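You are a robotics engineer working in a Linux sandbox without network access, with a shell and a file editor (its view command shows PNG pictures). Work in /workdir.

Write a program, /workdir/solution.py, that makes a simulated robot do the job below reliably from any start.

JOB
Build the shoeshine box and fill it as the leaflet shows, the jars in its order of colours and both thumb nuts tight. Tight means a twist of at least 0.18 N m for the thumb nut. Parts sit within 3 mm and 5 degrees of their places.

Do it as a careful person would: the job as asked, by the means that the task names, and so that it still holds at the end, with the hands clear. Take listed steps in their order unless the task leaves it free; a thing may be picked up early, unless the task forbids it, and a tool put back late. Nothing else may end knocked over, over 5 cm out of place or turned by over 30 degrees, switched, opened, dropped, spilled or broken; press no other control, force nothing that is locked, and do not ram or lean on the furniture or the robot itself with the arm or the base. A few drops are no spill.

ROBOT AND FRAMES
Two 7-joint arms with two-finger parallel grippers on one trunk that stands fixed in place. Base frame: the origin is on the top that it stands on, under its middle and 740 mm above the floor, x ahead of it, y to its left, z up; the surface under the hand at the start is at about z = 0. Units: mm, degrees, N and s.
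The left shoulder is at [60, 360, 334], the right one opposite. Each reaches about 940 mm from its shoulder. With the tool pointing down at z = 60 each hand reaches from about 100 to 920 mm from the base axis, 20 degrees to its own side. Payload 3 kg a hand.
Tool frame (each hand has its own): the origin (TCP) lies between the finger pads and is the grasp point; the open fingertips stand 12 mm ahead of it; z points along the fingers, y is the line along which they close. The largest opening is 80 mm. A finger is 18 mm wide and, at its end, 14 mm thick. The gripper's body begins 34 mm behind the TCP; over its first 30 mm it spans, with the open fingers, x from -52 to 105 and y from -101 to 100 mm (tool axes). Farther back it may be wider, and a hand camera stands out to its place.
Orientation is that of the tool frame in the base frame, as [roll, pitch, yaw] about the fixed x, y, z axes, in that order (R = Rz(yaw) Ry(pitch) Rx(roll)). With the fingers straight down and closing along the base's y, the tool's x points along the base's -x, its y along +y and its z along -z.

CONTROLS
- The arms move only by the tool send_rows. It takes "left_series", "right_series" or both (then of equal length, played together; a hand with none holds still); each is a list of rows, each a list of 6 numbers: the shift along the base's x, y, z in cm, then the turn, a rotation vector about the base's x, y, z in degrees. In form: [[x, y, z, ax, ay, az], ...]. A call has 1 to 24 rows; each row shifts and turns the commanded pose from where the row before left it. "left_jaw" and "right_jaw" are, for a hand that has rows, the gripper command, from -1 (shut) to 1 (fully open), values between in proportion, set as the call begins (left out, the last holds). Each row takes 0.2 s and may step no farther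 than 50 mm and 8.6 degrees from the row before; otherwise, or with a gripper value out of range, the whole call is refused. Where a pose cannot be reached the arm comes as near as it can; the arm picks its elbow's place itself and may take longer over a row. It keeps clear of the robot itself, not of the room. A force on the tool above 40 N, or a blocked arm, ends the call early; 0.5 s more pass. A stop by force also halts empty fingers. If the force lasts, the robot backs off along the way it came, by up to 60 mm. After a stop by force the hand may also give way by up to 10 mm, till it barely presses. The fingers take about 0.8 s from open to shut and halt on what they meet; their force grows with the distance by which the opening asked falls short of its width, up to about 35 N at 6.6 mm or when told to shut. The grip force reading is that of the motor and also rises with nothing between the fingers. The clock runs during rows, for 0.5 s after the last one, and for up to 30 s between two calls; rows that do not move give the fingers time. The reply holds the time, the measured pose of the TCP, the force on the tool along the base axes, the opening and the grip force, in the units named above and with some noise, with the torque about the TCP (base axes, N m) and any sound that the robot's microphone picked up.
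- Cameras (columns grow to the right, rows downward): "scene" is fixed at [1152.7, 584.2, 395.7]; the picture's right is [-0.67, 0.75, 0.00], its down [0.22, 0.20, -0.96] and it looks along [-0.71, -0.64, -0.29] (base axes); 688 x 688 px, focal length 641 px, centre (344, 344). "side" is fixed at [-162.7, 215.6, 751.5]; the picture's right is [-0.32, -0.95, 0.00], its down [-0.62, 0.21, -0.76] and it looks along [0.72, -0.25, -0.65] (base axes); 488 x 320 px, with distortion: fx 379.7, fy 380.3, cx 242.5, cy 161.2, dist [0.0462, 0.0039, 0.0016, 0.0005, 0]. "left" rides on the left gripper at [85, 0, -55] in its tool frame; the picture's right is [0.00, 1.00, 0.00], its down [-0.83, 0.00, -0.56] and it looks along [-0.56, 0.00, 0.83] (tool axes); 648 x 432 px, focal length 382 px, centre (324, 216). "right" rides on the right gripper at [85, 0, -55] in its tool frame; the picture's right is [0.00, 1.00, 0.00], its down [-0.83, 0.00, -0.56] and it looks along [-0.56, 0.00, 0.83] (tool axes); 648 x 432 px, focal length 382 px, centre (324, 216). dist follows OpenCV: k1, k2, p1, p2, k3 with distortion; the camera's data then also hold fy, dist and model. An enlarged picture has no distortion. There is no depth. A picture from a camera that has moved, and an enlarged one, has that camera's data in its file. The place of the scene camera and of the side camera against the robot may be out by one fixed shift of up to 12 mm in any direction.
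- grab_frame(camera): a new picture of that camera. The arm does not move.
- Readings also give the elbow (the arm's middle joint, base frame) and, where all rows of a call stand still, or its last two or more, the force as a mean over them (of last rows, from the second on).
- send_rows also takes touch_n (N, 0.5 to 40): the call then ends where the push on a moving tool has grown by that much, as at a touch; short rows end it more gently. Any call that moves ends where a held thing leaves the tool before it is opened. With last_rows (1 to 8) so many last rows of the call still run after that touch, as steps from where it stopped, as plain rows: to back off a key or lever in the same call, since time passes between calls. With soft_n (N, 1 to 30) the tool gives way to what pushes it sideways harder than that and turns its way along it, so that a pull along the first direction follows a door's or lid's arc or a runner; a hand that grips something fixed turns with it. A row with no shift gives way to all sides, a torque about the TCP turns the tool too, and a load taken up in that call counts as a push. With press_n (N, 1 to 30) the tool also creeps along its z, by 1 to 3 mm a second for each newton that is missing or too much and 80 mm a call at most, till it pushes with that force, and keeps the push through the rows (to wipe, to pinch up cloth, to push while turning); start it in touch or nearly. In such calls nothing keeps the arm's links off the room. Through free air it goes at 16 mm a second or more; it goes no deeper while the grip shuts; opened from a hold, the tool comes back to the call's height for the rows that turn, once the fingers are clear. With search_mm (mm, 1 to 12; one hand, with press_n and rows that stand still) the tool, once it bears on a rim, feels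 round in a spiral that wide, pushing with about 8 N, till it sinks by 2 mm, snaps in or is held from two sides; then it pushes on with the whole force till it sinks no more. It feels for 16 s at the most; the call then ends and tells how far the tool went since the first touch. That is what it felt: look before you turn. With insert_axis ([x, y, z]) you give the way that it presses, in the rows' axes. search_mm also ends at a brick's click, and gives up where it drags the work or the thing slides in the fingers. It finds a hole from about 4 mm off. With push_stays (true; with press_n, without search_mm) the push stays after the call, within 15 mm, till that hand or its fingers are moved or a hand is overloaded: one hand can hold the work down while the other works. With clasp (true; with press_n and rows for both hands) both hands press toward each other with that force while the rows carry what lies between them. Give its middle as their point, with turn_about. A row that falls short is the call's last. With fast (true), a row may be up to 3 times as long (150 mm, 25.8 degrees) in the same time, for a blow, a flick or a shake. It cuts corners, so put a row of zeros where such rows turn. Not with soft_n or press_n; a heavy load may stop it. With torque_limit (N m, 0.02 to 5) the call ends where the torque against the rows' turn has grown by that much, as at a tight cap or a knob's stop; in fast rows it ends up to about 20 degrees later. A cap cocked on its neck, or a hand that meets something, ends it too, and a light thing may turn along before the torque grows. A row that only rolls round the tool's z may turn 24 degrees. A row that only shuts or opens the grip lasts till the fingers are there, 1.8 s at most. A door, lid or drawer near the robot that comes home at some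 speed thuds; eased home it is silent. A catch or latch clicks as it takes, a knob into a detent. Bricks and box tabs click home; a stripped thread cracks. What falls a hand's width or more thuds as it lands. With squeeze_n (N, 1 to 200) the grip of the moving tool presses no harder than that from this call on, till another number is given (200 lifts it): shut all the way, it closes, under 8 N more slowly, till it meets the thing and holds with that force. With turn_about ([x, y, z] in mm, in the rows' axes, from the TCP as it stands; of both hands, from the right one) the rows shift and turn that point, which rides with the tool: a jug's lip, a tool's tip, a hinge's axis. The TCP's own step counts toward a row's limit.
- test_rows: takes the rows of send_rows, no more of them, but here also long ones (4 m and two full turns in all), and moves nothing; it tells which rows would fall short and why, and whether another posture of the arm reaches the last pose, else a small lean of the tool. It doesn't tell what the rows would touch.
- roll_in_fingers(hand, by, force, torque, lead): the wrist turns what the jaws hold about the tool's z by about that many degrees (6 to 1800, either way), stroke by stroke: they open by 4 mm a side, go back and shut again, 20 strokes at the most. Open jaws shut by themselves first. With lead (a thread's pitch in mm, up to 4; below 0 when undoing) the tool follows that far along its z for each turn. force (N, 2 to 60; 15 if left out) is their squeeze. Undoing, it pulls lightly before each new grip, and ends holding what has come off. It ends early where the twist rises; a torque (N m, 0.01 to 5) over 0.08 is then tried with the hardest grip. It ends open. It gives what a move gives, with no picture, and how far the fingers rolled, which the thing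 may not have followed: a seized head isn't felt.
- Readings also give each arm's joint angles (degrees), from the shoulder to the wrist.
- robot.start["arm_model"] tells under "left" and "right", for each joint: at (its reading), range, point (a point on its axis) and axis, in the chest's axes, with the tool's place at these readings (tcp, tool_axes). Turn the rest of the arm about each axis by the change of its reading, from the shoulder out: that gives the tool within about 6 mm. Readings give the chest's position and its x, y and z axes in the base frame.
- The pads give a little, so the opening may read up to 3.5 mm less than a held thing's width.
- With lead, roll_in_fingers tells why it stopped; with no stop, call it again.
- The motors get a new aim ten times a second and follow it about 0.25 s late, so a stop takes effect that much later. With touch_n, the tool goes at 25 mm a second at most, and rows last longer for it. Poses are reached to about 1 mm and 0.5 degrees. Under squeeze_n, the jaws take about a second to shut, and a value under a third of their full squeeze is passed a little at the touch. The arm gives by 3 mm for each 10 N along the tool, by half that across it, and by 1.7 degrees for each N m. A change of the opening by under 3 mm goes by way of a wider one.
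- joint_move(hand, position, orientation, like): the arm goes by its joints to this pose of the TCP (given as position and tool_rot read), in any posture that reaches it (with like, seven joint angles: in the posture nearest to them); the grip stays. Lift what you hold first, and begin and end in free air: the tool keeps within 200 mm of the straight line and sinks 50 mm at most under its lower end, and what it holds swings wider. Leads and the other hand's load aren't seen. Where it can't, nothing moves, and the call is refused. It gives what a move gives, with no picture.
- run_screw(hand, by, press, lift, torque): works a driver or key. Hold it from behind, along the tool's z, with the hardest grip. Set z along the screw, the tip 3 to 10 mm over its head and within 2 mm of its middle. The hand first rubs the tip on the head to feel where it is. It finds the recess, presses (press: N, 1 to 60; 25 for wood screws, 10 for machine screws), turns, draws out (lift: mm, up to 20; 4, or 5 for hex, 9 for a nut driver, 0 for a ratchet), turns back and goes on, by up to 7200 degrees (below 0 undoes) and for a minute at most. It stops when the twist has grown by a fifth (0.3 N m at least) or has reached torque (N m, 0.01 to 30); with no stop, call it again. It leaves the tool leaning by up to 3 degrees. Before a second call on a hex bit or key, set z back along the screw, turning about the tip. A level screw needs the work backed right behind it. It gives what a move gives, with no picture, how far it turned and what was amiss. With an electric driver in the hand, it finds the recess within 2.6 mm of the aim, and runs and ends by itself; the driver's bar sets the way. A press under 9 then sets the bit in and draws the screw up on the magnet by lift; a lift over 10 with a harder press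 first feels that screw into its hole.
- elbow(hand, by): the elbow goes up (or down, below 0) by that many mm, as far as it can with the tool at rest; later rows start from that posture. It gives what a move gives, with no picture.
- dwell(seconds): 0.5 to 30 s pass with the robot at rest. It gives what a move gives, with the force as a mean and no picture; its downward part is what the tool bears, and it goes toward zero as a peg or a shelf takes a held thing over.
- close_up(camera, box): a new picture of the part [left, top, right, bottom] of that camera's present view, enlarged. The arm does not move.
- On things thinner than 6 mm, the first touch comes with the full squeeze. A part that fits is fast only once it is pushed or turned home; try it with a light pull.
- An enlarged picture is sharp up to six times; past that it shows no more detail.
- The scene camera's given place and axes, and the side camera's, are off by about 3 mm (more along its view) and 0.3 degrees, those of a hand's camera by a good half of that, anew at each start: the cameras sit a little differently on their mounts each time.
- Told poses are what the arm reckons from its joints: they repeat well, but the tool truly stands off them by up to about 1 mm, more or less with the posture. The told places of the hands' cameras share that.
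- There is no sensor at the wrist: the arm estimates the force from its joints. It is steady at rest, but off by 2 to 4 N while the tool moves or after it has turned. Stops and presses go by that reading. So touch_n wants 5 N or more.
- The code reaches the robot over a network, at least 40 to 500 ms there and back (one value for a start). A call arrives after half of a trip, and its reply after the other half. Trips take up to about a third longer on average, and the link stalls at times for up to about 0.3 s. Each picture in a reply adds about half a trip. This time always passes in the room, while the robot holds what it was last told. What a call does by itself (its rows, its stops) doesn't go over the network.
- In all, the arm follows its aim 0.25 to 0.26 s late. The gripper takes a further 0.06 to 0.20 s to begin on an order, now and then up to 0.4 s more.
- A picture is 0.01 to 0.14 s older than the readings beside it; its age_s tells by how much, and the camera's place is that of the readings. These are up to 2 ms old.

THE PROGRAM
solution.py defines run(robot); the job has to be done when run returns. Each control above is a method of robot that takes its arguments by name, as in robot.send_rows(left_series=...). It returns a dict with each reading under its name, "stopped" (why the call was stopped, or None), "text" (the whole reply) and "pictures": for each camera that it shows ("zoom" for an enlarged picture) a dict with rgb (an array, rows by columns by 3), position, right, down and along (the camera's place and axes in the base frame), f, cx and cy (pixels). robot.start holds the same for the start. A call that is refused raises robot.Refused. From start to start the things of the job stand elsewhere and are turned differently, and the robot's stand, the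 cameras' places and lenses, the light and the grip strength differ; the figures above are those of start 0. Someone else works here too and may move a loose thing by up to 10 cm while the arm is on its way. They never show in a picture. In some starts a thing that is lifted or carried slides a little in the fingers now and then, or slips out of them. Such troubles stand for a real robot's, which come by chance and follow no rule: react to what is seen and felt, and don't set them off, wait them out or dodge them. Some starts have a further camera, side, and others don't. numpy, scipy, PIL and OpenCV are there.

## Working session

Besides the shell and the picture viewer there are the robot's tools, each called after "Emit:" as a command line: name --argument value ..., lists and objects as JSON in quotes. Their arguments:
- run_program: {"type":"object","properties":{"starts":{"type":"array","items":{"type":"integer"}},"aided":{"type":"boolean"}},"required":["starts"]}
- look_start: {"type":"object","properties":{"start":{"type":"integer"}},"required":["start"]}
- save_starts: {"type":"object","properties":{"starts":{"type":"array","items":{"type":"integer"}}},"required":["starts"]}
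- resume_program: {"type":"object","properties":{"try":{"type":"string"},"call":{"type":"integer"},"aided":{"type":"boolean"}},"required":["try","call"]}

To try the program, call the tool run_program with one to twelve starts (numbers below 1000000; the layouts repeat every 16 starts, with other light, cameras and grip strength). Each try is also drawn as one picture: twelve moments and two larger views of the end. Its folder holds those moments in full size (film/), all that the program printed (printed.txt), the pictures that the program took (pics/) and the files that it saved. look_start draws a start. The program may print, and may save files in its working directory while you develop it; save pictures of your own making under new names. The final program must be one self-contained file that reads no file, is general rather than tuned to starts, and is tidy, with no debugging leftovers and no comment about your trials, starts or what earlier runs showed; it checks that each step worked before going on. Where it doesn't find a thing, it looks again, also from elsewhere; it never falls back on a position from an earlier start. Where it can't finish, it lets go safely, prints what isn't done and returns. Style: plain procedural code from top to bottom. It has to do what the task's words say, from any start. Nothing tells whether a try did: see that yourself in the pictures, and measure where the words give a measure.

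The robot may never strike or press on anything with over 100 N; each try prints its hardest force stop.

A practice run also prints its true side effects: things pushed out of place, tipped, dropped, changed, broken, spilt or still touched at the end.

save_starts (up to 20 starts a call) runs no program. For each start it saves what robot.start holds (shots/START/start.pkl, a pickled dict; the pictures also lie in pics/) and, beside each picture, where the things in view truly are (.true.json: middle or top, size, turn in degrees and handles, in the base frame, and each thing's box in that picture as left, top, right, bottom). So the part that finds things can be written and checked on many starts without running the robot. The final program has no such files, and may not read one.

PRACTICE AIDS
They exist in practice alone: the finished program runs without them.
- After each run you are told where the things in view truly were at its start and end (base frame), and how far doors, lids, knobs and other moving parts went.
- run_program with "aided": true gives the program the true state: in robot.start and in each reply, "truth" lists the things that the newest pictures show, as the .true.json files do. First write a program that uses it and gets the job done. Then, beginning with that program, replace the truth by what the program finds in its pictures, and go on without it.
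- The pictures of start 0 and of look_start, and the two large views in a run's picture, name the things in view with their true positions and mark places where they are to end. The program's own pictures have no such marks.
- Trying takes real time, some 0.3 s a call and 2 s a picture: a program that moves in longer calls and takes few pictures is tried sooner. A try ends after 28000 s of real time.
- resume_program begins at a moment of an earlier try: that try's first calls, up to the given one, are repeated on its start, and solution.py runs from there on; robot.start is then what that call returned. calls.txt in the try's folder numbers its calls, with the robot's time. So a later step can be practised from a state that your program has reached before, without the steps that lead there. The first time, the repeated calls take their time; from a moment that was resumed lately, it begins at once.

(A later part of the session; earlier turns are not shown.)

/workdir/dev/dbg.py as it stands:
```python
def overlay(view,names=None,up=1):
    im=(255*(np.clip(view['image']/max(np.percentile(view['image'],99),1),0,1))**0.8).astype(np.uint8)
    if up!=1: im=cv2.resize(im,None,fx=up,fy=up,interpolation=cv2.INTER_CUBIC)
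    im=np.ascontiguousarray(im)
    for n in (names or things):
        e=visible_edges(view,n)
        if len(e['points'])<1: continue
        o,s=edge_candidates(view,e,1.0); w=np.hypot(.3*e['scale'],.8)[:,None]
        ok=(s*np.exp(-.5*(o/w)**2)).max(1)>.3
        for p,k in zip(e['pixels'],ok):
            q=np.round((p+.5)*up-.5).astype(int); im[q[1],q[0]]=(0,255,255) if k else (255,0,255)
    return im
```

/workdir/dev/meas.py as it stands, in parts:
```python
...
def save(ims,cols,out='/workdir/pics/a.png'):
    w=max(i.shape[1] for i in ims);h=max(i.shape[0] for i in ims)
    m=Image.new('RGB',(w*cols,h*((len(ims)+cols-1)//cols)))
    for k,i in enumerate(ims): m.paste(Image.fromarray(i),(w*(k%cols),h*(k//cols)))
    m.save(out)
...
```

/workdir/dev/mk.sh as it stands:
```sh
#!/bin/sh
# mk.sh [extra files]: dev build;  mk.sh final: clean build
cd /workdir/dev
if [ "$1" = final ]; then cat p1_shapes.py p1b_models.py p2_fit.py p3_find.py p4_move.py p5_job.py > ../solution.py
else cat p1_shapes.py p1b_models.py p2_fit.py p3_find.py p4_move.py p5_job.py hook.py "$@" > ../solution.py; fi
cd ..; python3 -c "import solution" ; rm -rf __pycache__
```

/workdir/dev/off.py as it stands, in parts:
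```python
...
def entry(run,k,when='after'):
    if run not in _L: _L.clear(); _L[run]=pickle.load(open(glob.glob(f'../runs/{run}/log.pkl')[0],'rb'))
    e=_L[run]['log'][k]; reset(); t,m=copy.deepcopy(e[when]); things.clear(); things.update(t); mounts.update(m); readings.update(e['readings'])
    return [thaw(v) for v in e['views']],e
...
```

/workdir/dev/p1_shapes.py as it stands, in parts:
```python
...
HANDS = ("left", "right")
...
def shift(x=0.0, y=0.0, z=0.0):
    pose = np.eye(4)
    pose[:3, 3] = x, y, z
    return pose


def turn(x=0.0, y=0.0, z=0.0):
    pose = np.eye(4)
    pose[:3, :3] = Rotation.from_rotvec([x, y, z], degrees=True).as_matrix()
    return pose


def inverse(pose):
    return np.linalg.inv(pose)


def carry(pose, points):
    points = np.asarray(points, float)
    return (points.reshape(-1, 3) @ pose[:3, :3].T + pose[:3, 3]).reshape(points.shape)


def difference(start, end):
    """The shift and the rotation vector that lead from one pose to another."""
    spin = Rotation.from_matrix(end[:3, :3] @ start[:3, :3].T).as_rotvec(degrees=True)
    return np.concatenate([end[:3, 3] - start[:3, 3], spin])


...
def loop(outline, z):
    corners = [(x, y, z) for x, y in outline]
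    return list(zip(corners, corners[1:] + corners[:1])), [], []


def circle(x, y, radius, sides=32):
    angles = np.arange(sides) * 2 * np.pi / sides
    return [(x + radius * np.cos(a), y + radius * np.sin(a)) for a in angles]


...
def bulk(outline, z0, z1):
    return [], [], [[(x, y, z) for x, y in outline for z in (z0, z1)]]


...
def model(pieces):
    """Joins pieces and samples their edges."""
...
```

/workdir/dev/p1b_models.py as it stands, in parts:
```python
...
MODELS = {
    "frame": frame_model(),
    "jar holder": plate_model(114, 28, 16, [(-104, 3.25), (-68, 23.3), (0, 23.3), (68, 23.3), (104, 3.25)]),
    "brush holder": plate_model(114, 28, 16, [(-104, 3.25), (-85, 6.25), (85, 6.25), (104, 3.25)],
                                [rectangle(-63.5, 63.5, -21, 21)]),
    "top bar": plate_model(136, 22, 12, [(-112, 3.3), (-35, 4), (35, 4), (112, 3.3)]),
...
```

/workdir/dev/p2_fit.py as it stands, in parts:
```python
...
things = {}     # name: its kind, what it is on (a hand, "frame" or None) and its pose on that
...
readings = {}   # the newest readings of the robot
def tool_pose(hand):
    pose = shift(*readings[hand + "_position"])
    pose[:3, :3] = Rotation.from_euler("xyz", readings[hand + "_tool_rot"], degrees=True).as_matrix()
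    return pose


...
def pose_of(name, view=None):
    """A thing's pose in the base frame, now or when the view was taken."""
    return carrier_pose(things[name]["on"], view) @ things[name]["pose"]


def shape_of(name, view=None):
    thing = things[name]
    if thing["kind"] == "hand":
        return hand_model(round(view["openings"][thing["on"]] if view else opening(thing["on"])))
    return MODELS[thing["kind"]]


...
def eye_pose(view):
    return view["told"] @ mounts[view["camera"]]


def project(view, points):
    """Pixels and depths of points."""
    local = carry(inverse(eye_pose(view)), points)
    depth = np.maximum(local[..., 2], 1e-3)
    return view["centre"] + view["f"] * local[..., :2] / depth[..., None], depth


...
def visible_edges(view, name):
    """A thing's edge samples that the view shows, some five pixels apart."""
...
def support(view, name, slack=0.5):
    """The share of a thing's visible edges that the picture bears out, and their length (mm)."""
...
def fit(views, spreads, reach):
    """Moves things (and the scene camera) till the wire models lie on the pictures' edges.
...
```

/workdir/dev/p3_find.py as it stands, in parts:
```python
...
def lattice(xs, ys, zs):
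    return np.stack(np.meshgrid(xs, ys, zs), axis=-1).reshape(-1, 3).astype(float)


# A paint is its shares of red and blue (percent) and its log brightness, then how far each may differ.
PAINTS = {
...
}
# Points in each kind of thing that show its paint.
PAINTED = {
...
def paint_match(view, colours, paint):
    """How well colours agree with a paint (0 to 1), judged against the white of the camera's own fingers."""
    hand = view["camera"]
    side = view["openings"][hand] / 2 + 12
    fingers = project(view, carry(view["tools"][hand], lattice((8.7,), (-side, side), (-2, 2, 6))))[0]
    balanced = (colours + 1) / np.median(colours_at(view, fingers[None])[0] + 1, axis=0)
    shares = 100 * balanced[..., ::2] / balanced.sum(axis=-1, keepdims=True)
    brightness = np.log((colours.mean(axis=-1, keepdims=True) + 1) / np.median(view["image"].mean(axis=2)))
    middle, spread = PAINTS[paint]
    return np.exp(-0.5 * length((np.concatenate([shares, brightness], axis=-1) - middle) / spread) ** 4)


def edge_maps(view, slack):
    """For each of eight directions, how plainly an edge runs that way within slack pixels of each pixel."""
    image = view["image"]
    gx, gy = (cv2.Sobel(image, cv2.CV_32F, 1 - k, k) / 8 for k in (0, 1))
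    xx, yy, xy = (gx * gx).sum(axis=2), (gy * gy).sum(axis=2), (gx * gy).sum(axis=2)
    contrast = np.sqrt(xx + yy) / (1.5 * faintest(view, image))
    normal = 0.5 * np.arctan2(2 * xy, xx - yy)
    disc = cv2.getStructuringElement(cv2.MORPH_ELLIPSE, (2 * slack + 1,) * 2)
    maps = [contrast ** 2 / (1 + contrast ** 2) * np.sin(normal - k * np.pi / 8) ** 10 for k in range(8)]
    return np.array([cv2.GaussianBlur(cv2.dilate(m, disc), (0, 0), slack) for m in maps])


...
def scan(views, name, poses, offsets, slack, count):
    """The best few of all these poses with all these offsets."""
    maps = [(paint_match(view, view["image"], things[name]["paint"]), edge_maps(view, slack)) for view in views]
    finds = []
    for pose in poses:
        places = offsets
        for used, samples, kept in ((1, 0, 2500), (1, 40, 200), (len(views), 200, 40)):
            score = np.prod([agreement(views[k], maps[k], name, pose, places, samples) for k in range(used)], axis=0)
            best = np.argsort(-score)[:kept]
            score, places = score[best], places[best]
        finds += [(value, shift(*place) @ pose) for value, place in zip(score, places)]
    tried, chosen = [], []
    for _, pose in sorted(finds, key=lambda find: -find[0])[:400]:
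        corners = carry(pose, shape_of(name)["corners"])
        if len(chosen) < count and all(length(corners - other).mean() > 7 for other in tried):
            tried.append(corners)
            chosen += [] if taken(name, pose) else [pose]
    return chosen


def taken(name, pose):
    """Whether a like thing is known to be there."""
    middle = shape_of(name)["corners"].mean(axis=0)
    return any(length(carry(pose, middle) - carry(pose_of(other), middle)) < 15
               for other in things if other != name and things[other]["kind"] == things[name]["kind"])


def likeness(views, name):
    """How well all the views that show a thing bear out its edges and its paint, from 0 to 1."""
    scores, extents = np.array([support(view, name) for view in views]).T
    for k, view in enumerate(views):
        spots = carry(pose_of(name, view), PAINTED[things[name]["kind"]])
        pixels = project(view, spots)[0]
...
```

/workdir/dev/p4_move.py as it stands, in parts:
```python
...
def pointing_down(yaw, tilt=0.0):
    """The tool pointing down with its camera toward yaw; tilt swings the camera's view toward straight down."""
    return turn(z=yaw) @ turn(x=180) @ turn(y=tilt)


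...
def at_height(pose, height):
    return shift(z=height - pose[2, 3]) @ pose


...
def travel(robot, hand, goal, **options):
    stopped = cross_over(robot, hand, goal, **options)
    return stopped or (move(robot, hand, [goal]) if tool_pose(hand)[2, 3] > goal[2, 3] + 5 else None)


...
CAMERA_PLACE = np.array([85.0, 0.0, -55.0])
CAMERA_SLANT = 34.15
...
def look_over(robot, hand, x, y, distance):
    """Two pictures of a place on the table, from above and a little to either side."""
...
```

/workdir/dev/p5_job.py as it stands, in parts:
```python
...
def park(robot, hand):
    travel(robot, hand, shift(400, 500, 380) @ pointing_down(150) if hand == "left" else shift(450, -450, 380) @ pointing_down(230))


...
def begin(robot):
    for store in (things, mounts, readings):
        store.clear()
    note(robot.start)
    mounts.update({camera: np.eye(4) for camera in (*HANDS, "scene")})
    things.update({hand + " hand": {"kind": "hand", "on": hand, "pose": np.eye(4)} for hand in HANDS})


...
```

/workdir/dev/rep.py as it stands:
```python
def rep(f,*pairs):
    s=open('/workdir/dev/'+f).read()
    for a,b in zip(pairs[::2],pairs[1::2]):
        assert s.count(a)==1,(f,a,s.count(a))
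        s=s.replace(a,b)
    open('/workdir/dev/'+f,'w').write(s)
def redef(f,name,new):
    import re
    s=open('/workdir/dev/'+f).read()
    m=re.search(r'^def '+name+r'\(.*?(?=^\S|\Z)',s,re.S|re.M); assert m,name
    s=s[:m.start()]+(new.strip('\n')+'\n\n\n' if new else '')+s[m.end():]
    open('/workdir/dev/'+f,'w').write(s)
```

```bash
cd /workdir/dev; export OMP_NUM_THREADS=1 OPENBLAS_NUM_THREADS=1
python3 - <<'E'
from rep import *
s=open('p3_find.py').read()
a=s.index('# A paint is');b=s.index('# Points in each kind')
s=s[:a]+'''# A paint is its share of red less that of blue, its share of green (percent) and its log brightness,
# then how far each of them may differ.
PAINTS = {
    "wood": ((24, 32.4, 0.0), (5, 1.5, 0.6)), "dark wood": ((27, 30.9, -0.55), (13, 2, 0.65)),
    "pale wood": ((20, 33.9, 0.25), (3.5, 1.5, 0.4)), "brass": ((40, 37.7, 0.0), (8, 3, 0.7)),
    "iron": ((0, 33.2, 0.3), (4, 2, 0.6)), "bristle": ((3, 33, -1.5), (9, 4, 0.7)),
    "paper": ((2, 33.5, 0.3), (5, 2, 0.6)), "black": ((1, 33.3, -0.85), (5, 2.5, 0.5)),
    "red": ((32, 23.3, -0.3), (12, 5, 0.6)), "blue": ((-29, 28.2, -0.4), (12, 4, 0.6)),
}
'''+s[b:]
open('p3_find.py','w').write(s)
rep('p3_find.py','shares = 100 * balanced[..., ::2] / balanced.sum(axis=-1, keepdims=True)','shares = balanced @ [[100, 0], [0, 100], [-100, 0]] / balanced.sum(axis=-1, keepdims=True)')
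redef('p3_find.py','taken','''
def taken(name, pose):
    """Whether the thing would stick in another that lies loose."""
    points = carry(pose, shape_of(name)["skin"][::9])
    inside = np.zeros(len(points), bool)
    for other in things:
        if other != name and not things[other]["on"]:
            local = carry(inverse(pose_of(other)), points)
            for planes in shape_of(other)["solids"]:
                inside |= (local @ planes[:, :3].T + planes[:, 3]).max(axis=1) < (-5 if other == "frame" else 2)
    return inside.mean() > 0.2
''')
E
(python3 t_find.py 0 1 3 7 > /tmp/a.txt 2>/tmp/a2 & python3 t_find.py 11 12 14 15 > /tmp/b.txt 2>/tmp/b2; wait); paste /tmp/a.txt <(cut -c15- /tmp/b.txt) | sed 's/\] \[[^]]*\]/]/g'; cat /tmp/a2 /tmp/b2
cat > x1.py <<'E'
def experiment(robot):
    begin(robot)
    def tx(): print('   ',[l for l in readings['text'].split('\n') if not l.startswith(('left_','right_','chest','time'))],readings['left_joint angles'],readings['left_elbow'])
    print({h:[(j['range']) for j in robot.start['arm_model'][h]['joints']] if 'joints' in robot.start['arm_model'][h] else robot.start['arm_model'][h].keys() for h in HANDS})
    look_over(robot,'left',510,230,450);tx()
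    park(robot,'right')
    for side in (1,-1):
        camera = shift(420,-20) @ turn(x=7 * side, y=8 * side) @ shift(z=540)
        g=camera @ pointing_down(180, CAMERA_SLANT) @ shift(*-CAMERA_PLACE)
        d=difference(tool_pose('left'),g); print(g[:3,3],robot.test_rows(left_series=[list(map(float,d*[.1,.1,.1,1,1,1]))])['text'])
        travel(robot,'left',g);tx()
    travel(robot,'left',shift(500,200,300)@pointing_down(180));tx()
E
./mk.sh x1.py
```

```text
frame          [0.7  0.73 0.64 0.7 ]	 [0.67 0.71 0.71 0.69]
leaflet        [0.92 0.89 0.92 0.89]	 [0.92 0.88 0.88 0.88]
jar holder     [0.84 0.71 0.8  0.81]	 [0.79 0.8  0.78 0.79]
brush holder   [0.75 0.76 0.72 0.76]	 [0.73 0.72 0.75 0.81]
black jar      [0.7  0.7  0.58 0.66]	 [0.69 0.67 0.72 0.7 ]
red jar        [0.55 0.81 0.77 0.79]	 [0.75 0.82 0.8  0.74]
blue jar       [0.57 0.77 0.74 0.77]	 [0.69 0.75 0.76 0.73]
brush          [0.6  0.63 0.54 0.56]	 [0.47 0.5  0.51 0.54]
dauber 1       [0.59 0.6  0.56 0.64]	 [0.6  0.55 0.66 0.62]
dauber 2       [0.55 0.47 0.41 0.58]	 [0.53 0.4  0.53 0.51]
top bar        [0.71 0.69 0.7  0.7 ]	 [0.73 0.7  0.71 0.72]
footrest       [0.71 0.8  0.82 0.83]	 [0.83 0.78 0.83 0.8 ]
nut 1          [0.68 0.72 0.75 0.77]	 [0.76 0.74 0.75 0.68]
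nut 2          [0.67 0.66 0.75 0.72]	 [0.71 0.73 0.7  0.69]
side panel 1   [0.53 0.59 0.61 0.6 ]	 [0.6  0.58 0.61 0.58]
side panel 2   [0.52 0.52 0.48 0.49]	 [0.54 0.59 0.49 0.58]
end panel 1    [0.63 0.57 0.53 0.57]	 [0.69 0.59 0.58 0.59]
end panel 2    [0.6  0.59 0.17 0.58]	 [0.57 0.72 0.59 0.18]
side panel 3   [0.17 0.18 0.11 0.19] 	 [0.17 0.19 0.17 0.14] 
end panel 3    [0.16 0.25 0.19 0.21] 	 [0.25 0.18 0.19 0.13] 
dauber 3       [0.25 0.26 0.23 0.13] 	 [0.29 0.23 0.28 0.28] 
brush 3        [0. 0. 0. 0.] 	 [0. 0. 0. 0.] 
jar holder 3   [0.16 0.   0.19 0.  ] 	 [0. 0. 0. 0.] 
brush holder 3 [0. 0. 0. 0.] 	 [0. 0. 0. 0.] 
499 455 411 367 520 420 
454 498 410 365 519 513 
456 499 412 518 436 516 
457 501 412 368 522 513 
498 455 411 366 514 511 
455 501 411 367 521 514 
457 501 413 369 485 511 
455 499 411 511 488 421 
```

Emit:
run_program --starts '[12]'

```text
start 12: the program ran to its end; ended at 20 s after 11 calls; force stops 0; side effects: none; picture: runs/011_start12/film.png
truly, at the start (base frame, mm): shine box frame middle [500.0, -93.0, 81.0], turned 90.0 degrees; side panel middle [500.0, -403.0, 34.0], turned 90.0 degrees; end panel middle [412.0, -403.0, 70.0], turned 90.0 degrees; dauber middle [384.0, 263.0, 61.0], turned -86.0 degrees; side panel middle [456.0, -403.0, 34.0], turned 90.0 degrees; end panel middle [368.0, -403.0, 70.0], turned 90.0 degrees; dauber middle [379.0, 318.0, 61.0], turned -86.0 degrees; jar holder middle [639.0, 226.0, 17.0], turned 94.0 degrees; brush holder middle [553.0, 220.0, 17.0], turned 94.0 degrees; black shoe cream jar middle [470.0, 214.0, 33.0], turned -86.0 degrees; red shoe cream jar middle [464.0, 299.0, 33.0], turned -86.0 degrees; blue shoe cream jar middle [477.0, 129.0, 33.0], turned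 -86.0 degrees; buffing brush middle [392.0, 148.0, 29.0], turned 94.0 degrees; top bar middle [560.0, -403.0, 23.0], turned 90.0 degrees; footrest middle [637.0, -448.0, 28.0], turned 90.0 degrees; thumb nut middle [637.0, -341.0, 16.0], turned -90.0 degrees
truly, at the end (base frame, mm): shine box frame middle [500.0, -93.0, 81.0], turned 90.0 degrees; side panel middle [500.0, -403.0, 34.0], turned 90.0 degrees; end panel middle [412.0, -403.0, 70.0], turned 90.0 degrees; dauber middle [384.0, 263.0, 61.0], turned -86.0 degrees; side panel middle [456.0, -403.0, 34.0], turned 90.0 degrees; end panel middle [368.0, -403.0, 70.0], turned 90.0 degrees; dauber middle [379.0, 318.0, 61.0], turned -86.0 degrees; jar holder middle [639.0, 226.0, 17.0], turned 94.0 degrees; brush holder middle [553.0, 220.0, 17.0], turned 94.0 degrees; black shoe cream jar middle [470.0, 214.0, 33.0], turned -86.0 degrees; red shoe cream jar middle [464.0, 299.0, 33.0], turned -86.0 degrees; blue shoe cream jar middle [477.0, 129.0, 33.0], turned -86.0 degrees; buffing brush middle [392.0, 148.0, 29.0], turned 94.0 degrees; top bar middle [560.0, -403.0, 23.0], turned 90.0 degrees; footrest middle [637.0, -448.0, 28.0], turned 90.0 degrees; thumb nut middle [637.0, -341.0, 16.0], turned -90.0 degrees
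{'left': dict_keys(['at', 'range', 'point', 'axis', 'slides', 'tcp', 'tool_axes']), 'right': dict_keys(['at', 'range', 'point', 'axis', 'slides', 'tcp', 'tool_axes'])}
    #1 3s send l12 {'left_jaw': 1.0} [598.5 186.4 345.1] [ 170.5  -41.9 -174. ] F [2.2 0.9 2.2] w 80.1 
    #3 6s send l7 {'left_jaw': 1.0} [499.8 274.7 356. ] [-172.1  -25.9  176.2] F [ 4.1 -1.6  1.8] w 80.1 
    ['taken'] [-4.2, -2.3, 10.7, 115.4, 9.5, 92.4, 2.7] [129.0, 350.0, 652.9]
    #5 9s send r14  [ 450.6 -450.1  380. ] [ 179.7    0.2 -129.9] F [ 0.5  1.8 -0.1] w 80.1 
[521.11 -73.93 433.62] left hand would fall short: row 1 (row 1: the arm is stretched; short by 30.0 mm and 2.0 degrees; no clear posture reaches the last pose from here; it does with the tool turned by [-22.0, -2.0, 20.0] degrees about the base axes)
    #7 14s send l15  [519.1 -38.8 433.7] [ 172.7  -40.  -175.8] F [ 4.  -0.2  1.2] w 80.1 
    ['left hand out of reach, approached as far as the arm can: row 14 (row 14: the arm is stretched; short by 21.0 mm and 1.0 degrees)', "left joints allow a turn about the tool's z of: [270.0, -70.0]"] [24.8, 48.3, 22.6, 33.3, 9.8, 133.5, 51.5] [307.0, 210.9, 486.9]
[397.06  34.61 444.58] every row is in reach
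    #9 15s send l7  [519.3 -38.9 436.4] [ 172.7  -40.  -175.8] F [2.9 0.9 2.3] w 80.1 
    ['left hand out of reach, approached as far as the arm can: row 1 (row 1: the arm is stretched; short by 8.0 mm and 0.0 degrees)', "left joints allow a turn about the tool's z of: [270.0, -70.0]"] [26.1, 51.9, 23.1, 26.3, 9.1, 136.7, 52.6] [311.0, 201.0, 469.1]
    #10 18s send l9  [499.4 199.3 436.1] [179.8  -0.1 179.9] F [1.1 1.2 0.3] w 80.1 
    #11 20s send l6  [500.4 200.2 300.2] [179.8  -0.1 179.9] F [ 2.7 -1.4 -0.1] w 80.1 
    ["left joints allow a turn about the tool's z of: [230.0, -100.0]"] [9.3, -11.4, 10.5, 136.2, 2.3, 55.3, 18.1] [74.1, 342.1, 660.0]
```

```bash
cd /workdir/dev; export OMP_NUM_THREADS=1 OPENBLAS_NUM_THREADS=1
python3 - <<'E'
from rep import *
rep('p3_find.py','''def edge_maps(view, slack):
    """For each of eight directions, how plainly an edge runs that way within slack pixels of each pixel."""''','''def edge_maps(view, name, slack):
    """For each of eight directions, how plainly an edge that no other thing accounts for runs near each pixel."""''',
'''    normal = 0.5 *''','''    for other in things.keys() - {name}:
        for column, row in visible_edges(view, other)["pixels"].round():
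            cv2.circle(contrast, (int(column), int(row)), 3, 0, -1)
    normal = 0.5 *''','edge_maps(view, slack)) for','edge_maps(view, name, slack)) for')
E
(python3 t_find.py 0 1 3 7 > /tmp/a.txt 2>/tmp/a2 & python3 t_find.py 11 12 14 15 > /tmp/b.txt 2>/tmp/b2; wait); paste /tmp/a.txt <(cut -c15- /tmp/b.txt) | grep 'panel\|daub\|brush  '
```

```text
brush          [0.6  0.63 0.54 0.56] [2.  0.8 4.4 0.5 1.6 0.2]	 [0.47 0.5  0.51 0.54] [6.7 6.3 8.2 0.7 1.6 0.2]
dauber 1       [0.59 0.6  0.56 0.64] [3.  0.9 1.7 0.  0.6 0.2]	 [0.6  0.55 0.66 0.62] [1.6 1.  1.2 0.  0.6 0.2]
dauber 2       [0.55 0.47 0.41 0.58] [2.9 0.6 1.3 0.  0.6 0.2]	 [0.53 0.4  0.53 0.51] [2.8 0.8 1.8 0.  0.6 0.2]
side panel 1   [0.53 0.59 0.61 0.6 ] [2.1 1.  2.1 0.1 2.5 0.2]	 [0.6  0.58 0.61 0.58] [1.8 0.7 3.1 0.2 2.4 0.3]
side panel 2   [0.52 0.52 0.48 0.49] [2.3 0.8 1.9 0.1 2.5 0.3]	 [0.54 0.59 0.49 0.58] [ 1.4  7.5 11.1  0.1  2.5  0.3]
end panel 1    [0.63 0.57 0.53 0.57] [2.3 0.8 1.2 0.2 1.7 0.2]	 [0.69 0.59 0.58 0.59] [1.3 0.6 1.4 0.2 1.6 0.2]
end panel 2    [0.6  0.59 0.52 0.59] [2.6 0.6 2.  0.2 1.6 0.3]	 [0.57 0.72 0.59 0.48] [1.8 0.8 1.1 0.1 1.7 0.3]
side panel 3   [0.24 0.16 0.2  0.19] 	 [0.18 0.19 0.18 0.17] 
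end panel 3    [0.21 0.22 0.2  0.2 ] 	 [0.22 0.23 0.17 0.18] 
dauber 3       [0.27 0.26 0.23 0.13] 	 [0.29 0.23 0.28 0.28] 
```

```bash
cd /workdir/dev; export OMP_NUM_THREADS=1 OPENBLAS_NUM_THREADS=1
cat >> off.py <<'E'
def ortho(v,P,u0,u1,w0,w1,s=6,g=5):
    u,w=np.meshgrid(np.arange(u0,u1,1/s),np.arange(w1,w0,-1/s))
    q=project(v,carry(P,np.stack([u,0*u,w],-1)))[0].astype(np.float32)
    im=cv2.remap(v['image'],q[...,0],q[...,1],cv2.INTER_CUBIC); im=(255*np.clip(im/np.percentile(im,99),0,1)**.7).astype(np.uint8); ov=im.copy()
    for k in range(-300,300,g):
        cv2.line(ov,(0,int((w1-k)*s)),(9999,int((w1-k)*s)),(0,255,255)); cv2.line(ov,(int((k-u0)*s),0),(int((k-u0)*s),9999),(0,255,255))
    im=cv2.addWeighted(im,.8,ov,.2,0)
    for k in range(-300,300,2*g): cv2.putText(im,str(k),(0,int((w1-k)*s)),0,.35,(255,255,0)); cv2.putText(im,str(k),(int((k-u0)*s),10),0,.35,(255,255,0))
    return im
def facing(v,p):
    d=eye_pose(v)[:3,3]-p; return shift(*p)@turn(z=np.degrees(np.arctan2(d[1],d[0]))+90)
E
cat > t2.py <<'E'
exec(open('off.py').read())
V,e=entry('009_start0',47); F=pose_of('frame')
ims=[ortho(V[1],F@shift(0,16,12),-20,85,-5,55)]
V,e=entry('009_start0',110); ims.append(ortho(V[1],pose_of('footrest',V[1]),-20,85,-20,40))
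V,e=entry('009_start0',96); ims.append(ortho(V[1],facing(V[1],carry(pose_of('frame'),(112,0,-2))),-32,32,140,178,10))
V,e=entry('009_start0',110); ims.append(ortho(V[1],facing(V[1],carry(pose_of('frame'),(112,0,-2))),-32,32,140,178,10))
save(ims,2)
E
python3 t2.py
```

```text
(no output)
```

View /workdir/pics/a.png

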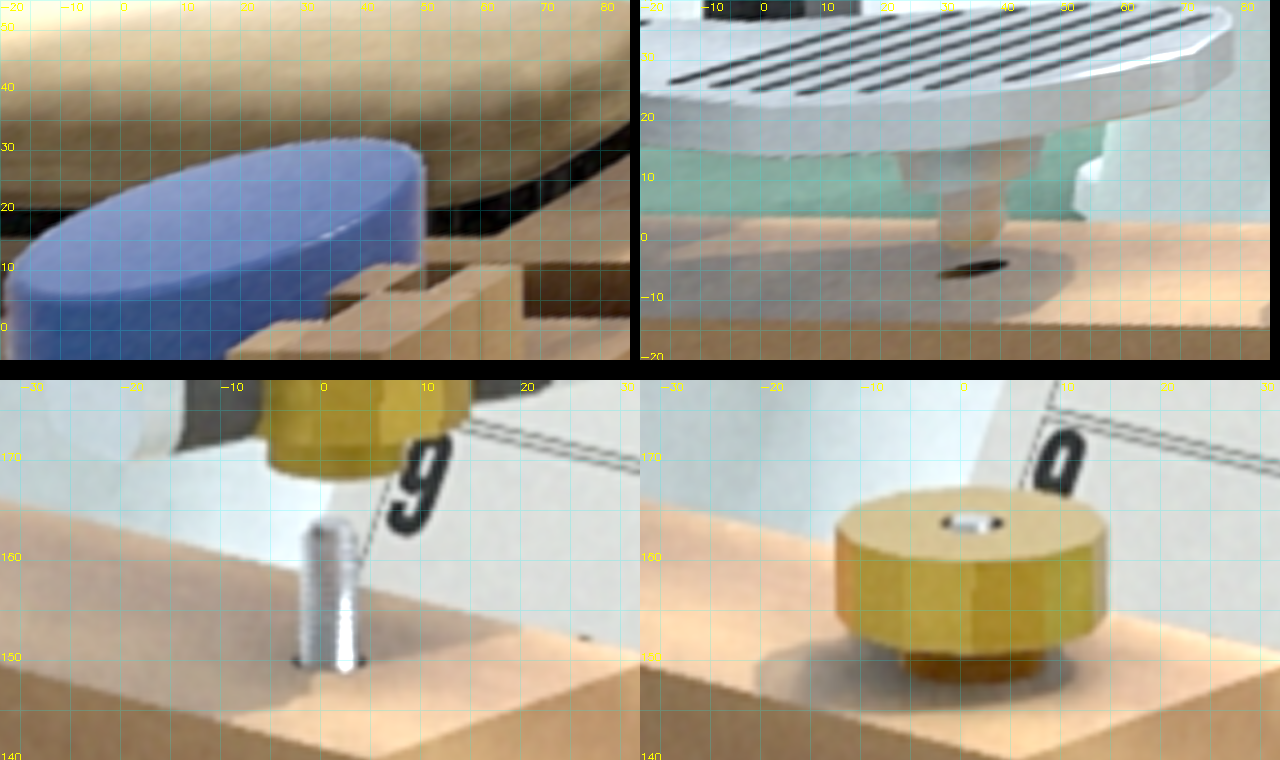

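```bash
cd /workdir/dev; export OMP_NUM_THREADS=1 OPENBLAS_NUM_THREADS=1
cat > t2.py <<'E'
exec(open('off.py').read())
def outl(hx,hy,r):
    angles = np.radians([90 * q + a for q in range(4) for a in np.linspace(0.01, 89.99, 7)])
    return np.array([((hx-r) * np.sign(x) + r * x, (hy-r) * np.sign(y) + r * y) for x, y in zip(np.cos(angles), np.sin(angles))])
V=entry('009_start0',35)[0]+entry('009_start0',36)[0]+entry('009_start0',28)[0]
V2,e=entry('009_start0',36); P=things['brush']['pose'].copy()
from scipy.optimize import minimize
for z in (21,23,25,27,29,31,33,35):
    best=[]
    for hx,hy,r in lattice((61.5,62.5),(19,19.5,20),(12,14,16)):
        o=outl(hx,hy,r); MODELS['brush']=model([loop(o,z),bulk(o*.2,0,3)]); things['brush']['pose']=at_height(P,9)
        fit(V,{'brush':(2,2,.02,.02,.02,1)},3); best.append((round(np.mean([support(v,'brush',.2)[0] for v in V[:2]]),2),hx,hy,r,*things['brush']['pose'][:2,3].round(1)))
    print(z,np.array(max(best)))
E
python3 t2.py
```

```text
21 [  0.32  62.5   20.    16.   371.   161.8 ]
23 [  0.33  62.5   20.    12.   370.9  162.2 ]
25 [  0.34  62.5   20.    12.   370.5  162.5 ]
27 [  0.41  62.5   19.    16.   366.9  162.9 ]
29 [  0.44  61.5   19.    14.   367.2  161.8 ]
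31 [  0.42  62.5   20.    16.   369.   163.9 ]
33 [  0.65  62.5   20.    14.   369.2  162.  ]
35 [  0.65  62.5   19.5   12.   369.3  161.1 ]
```

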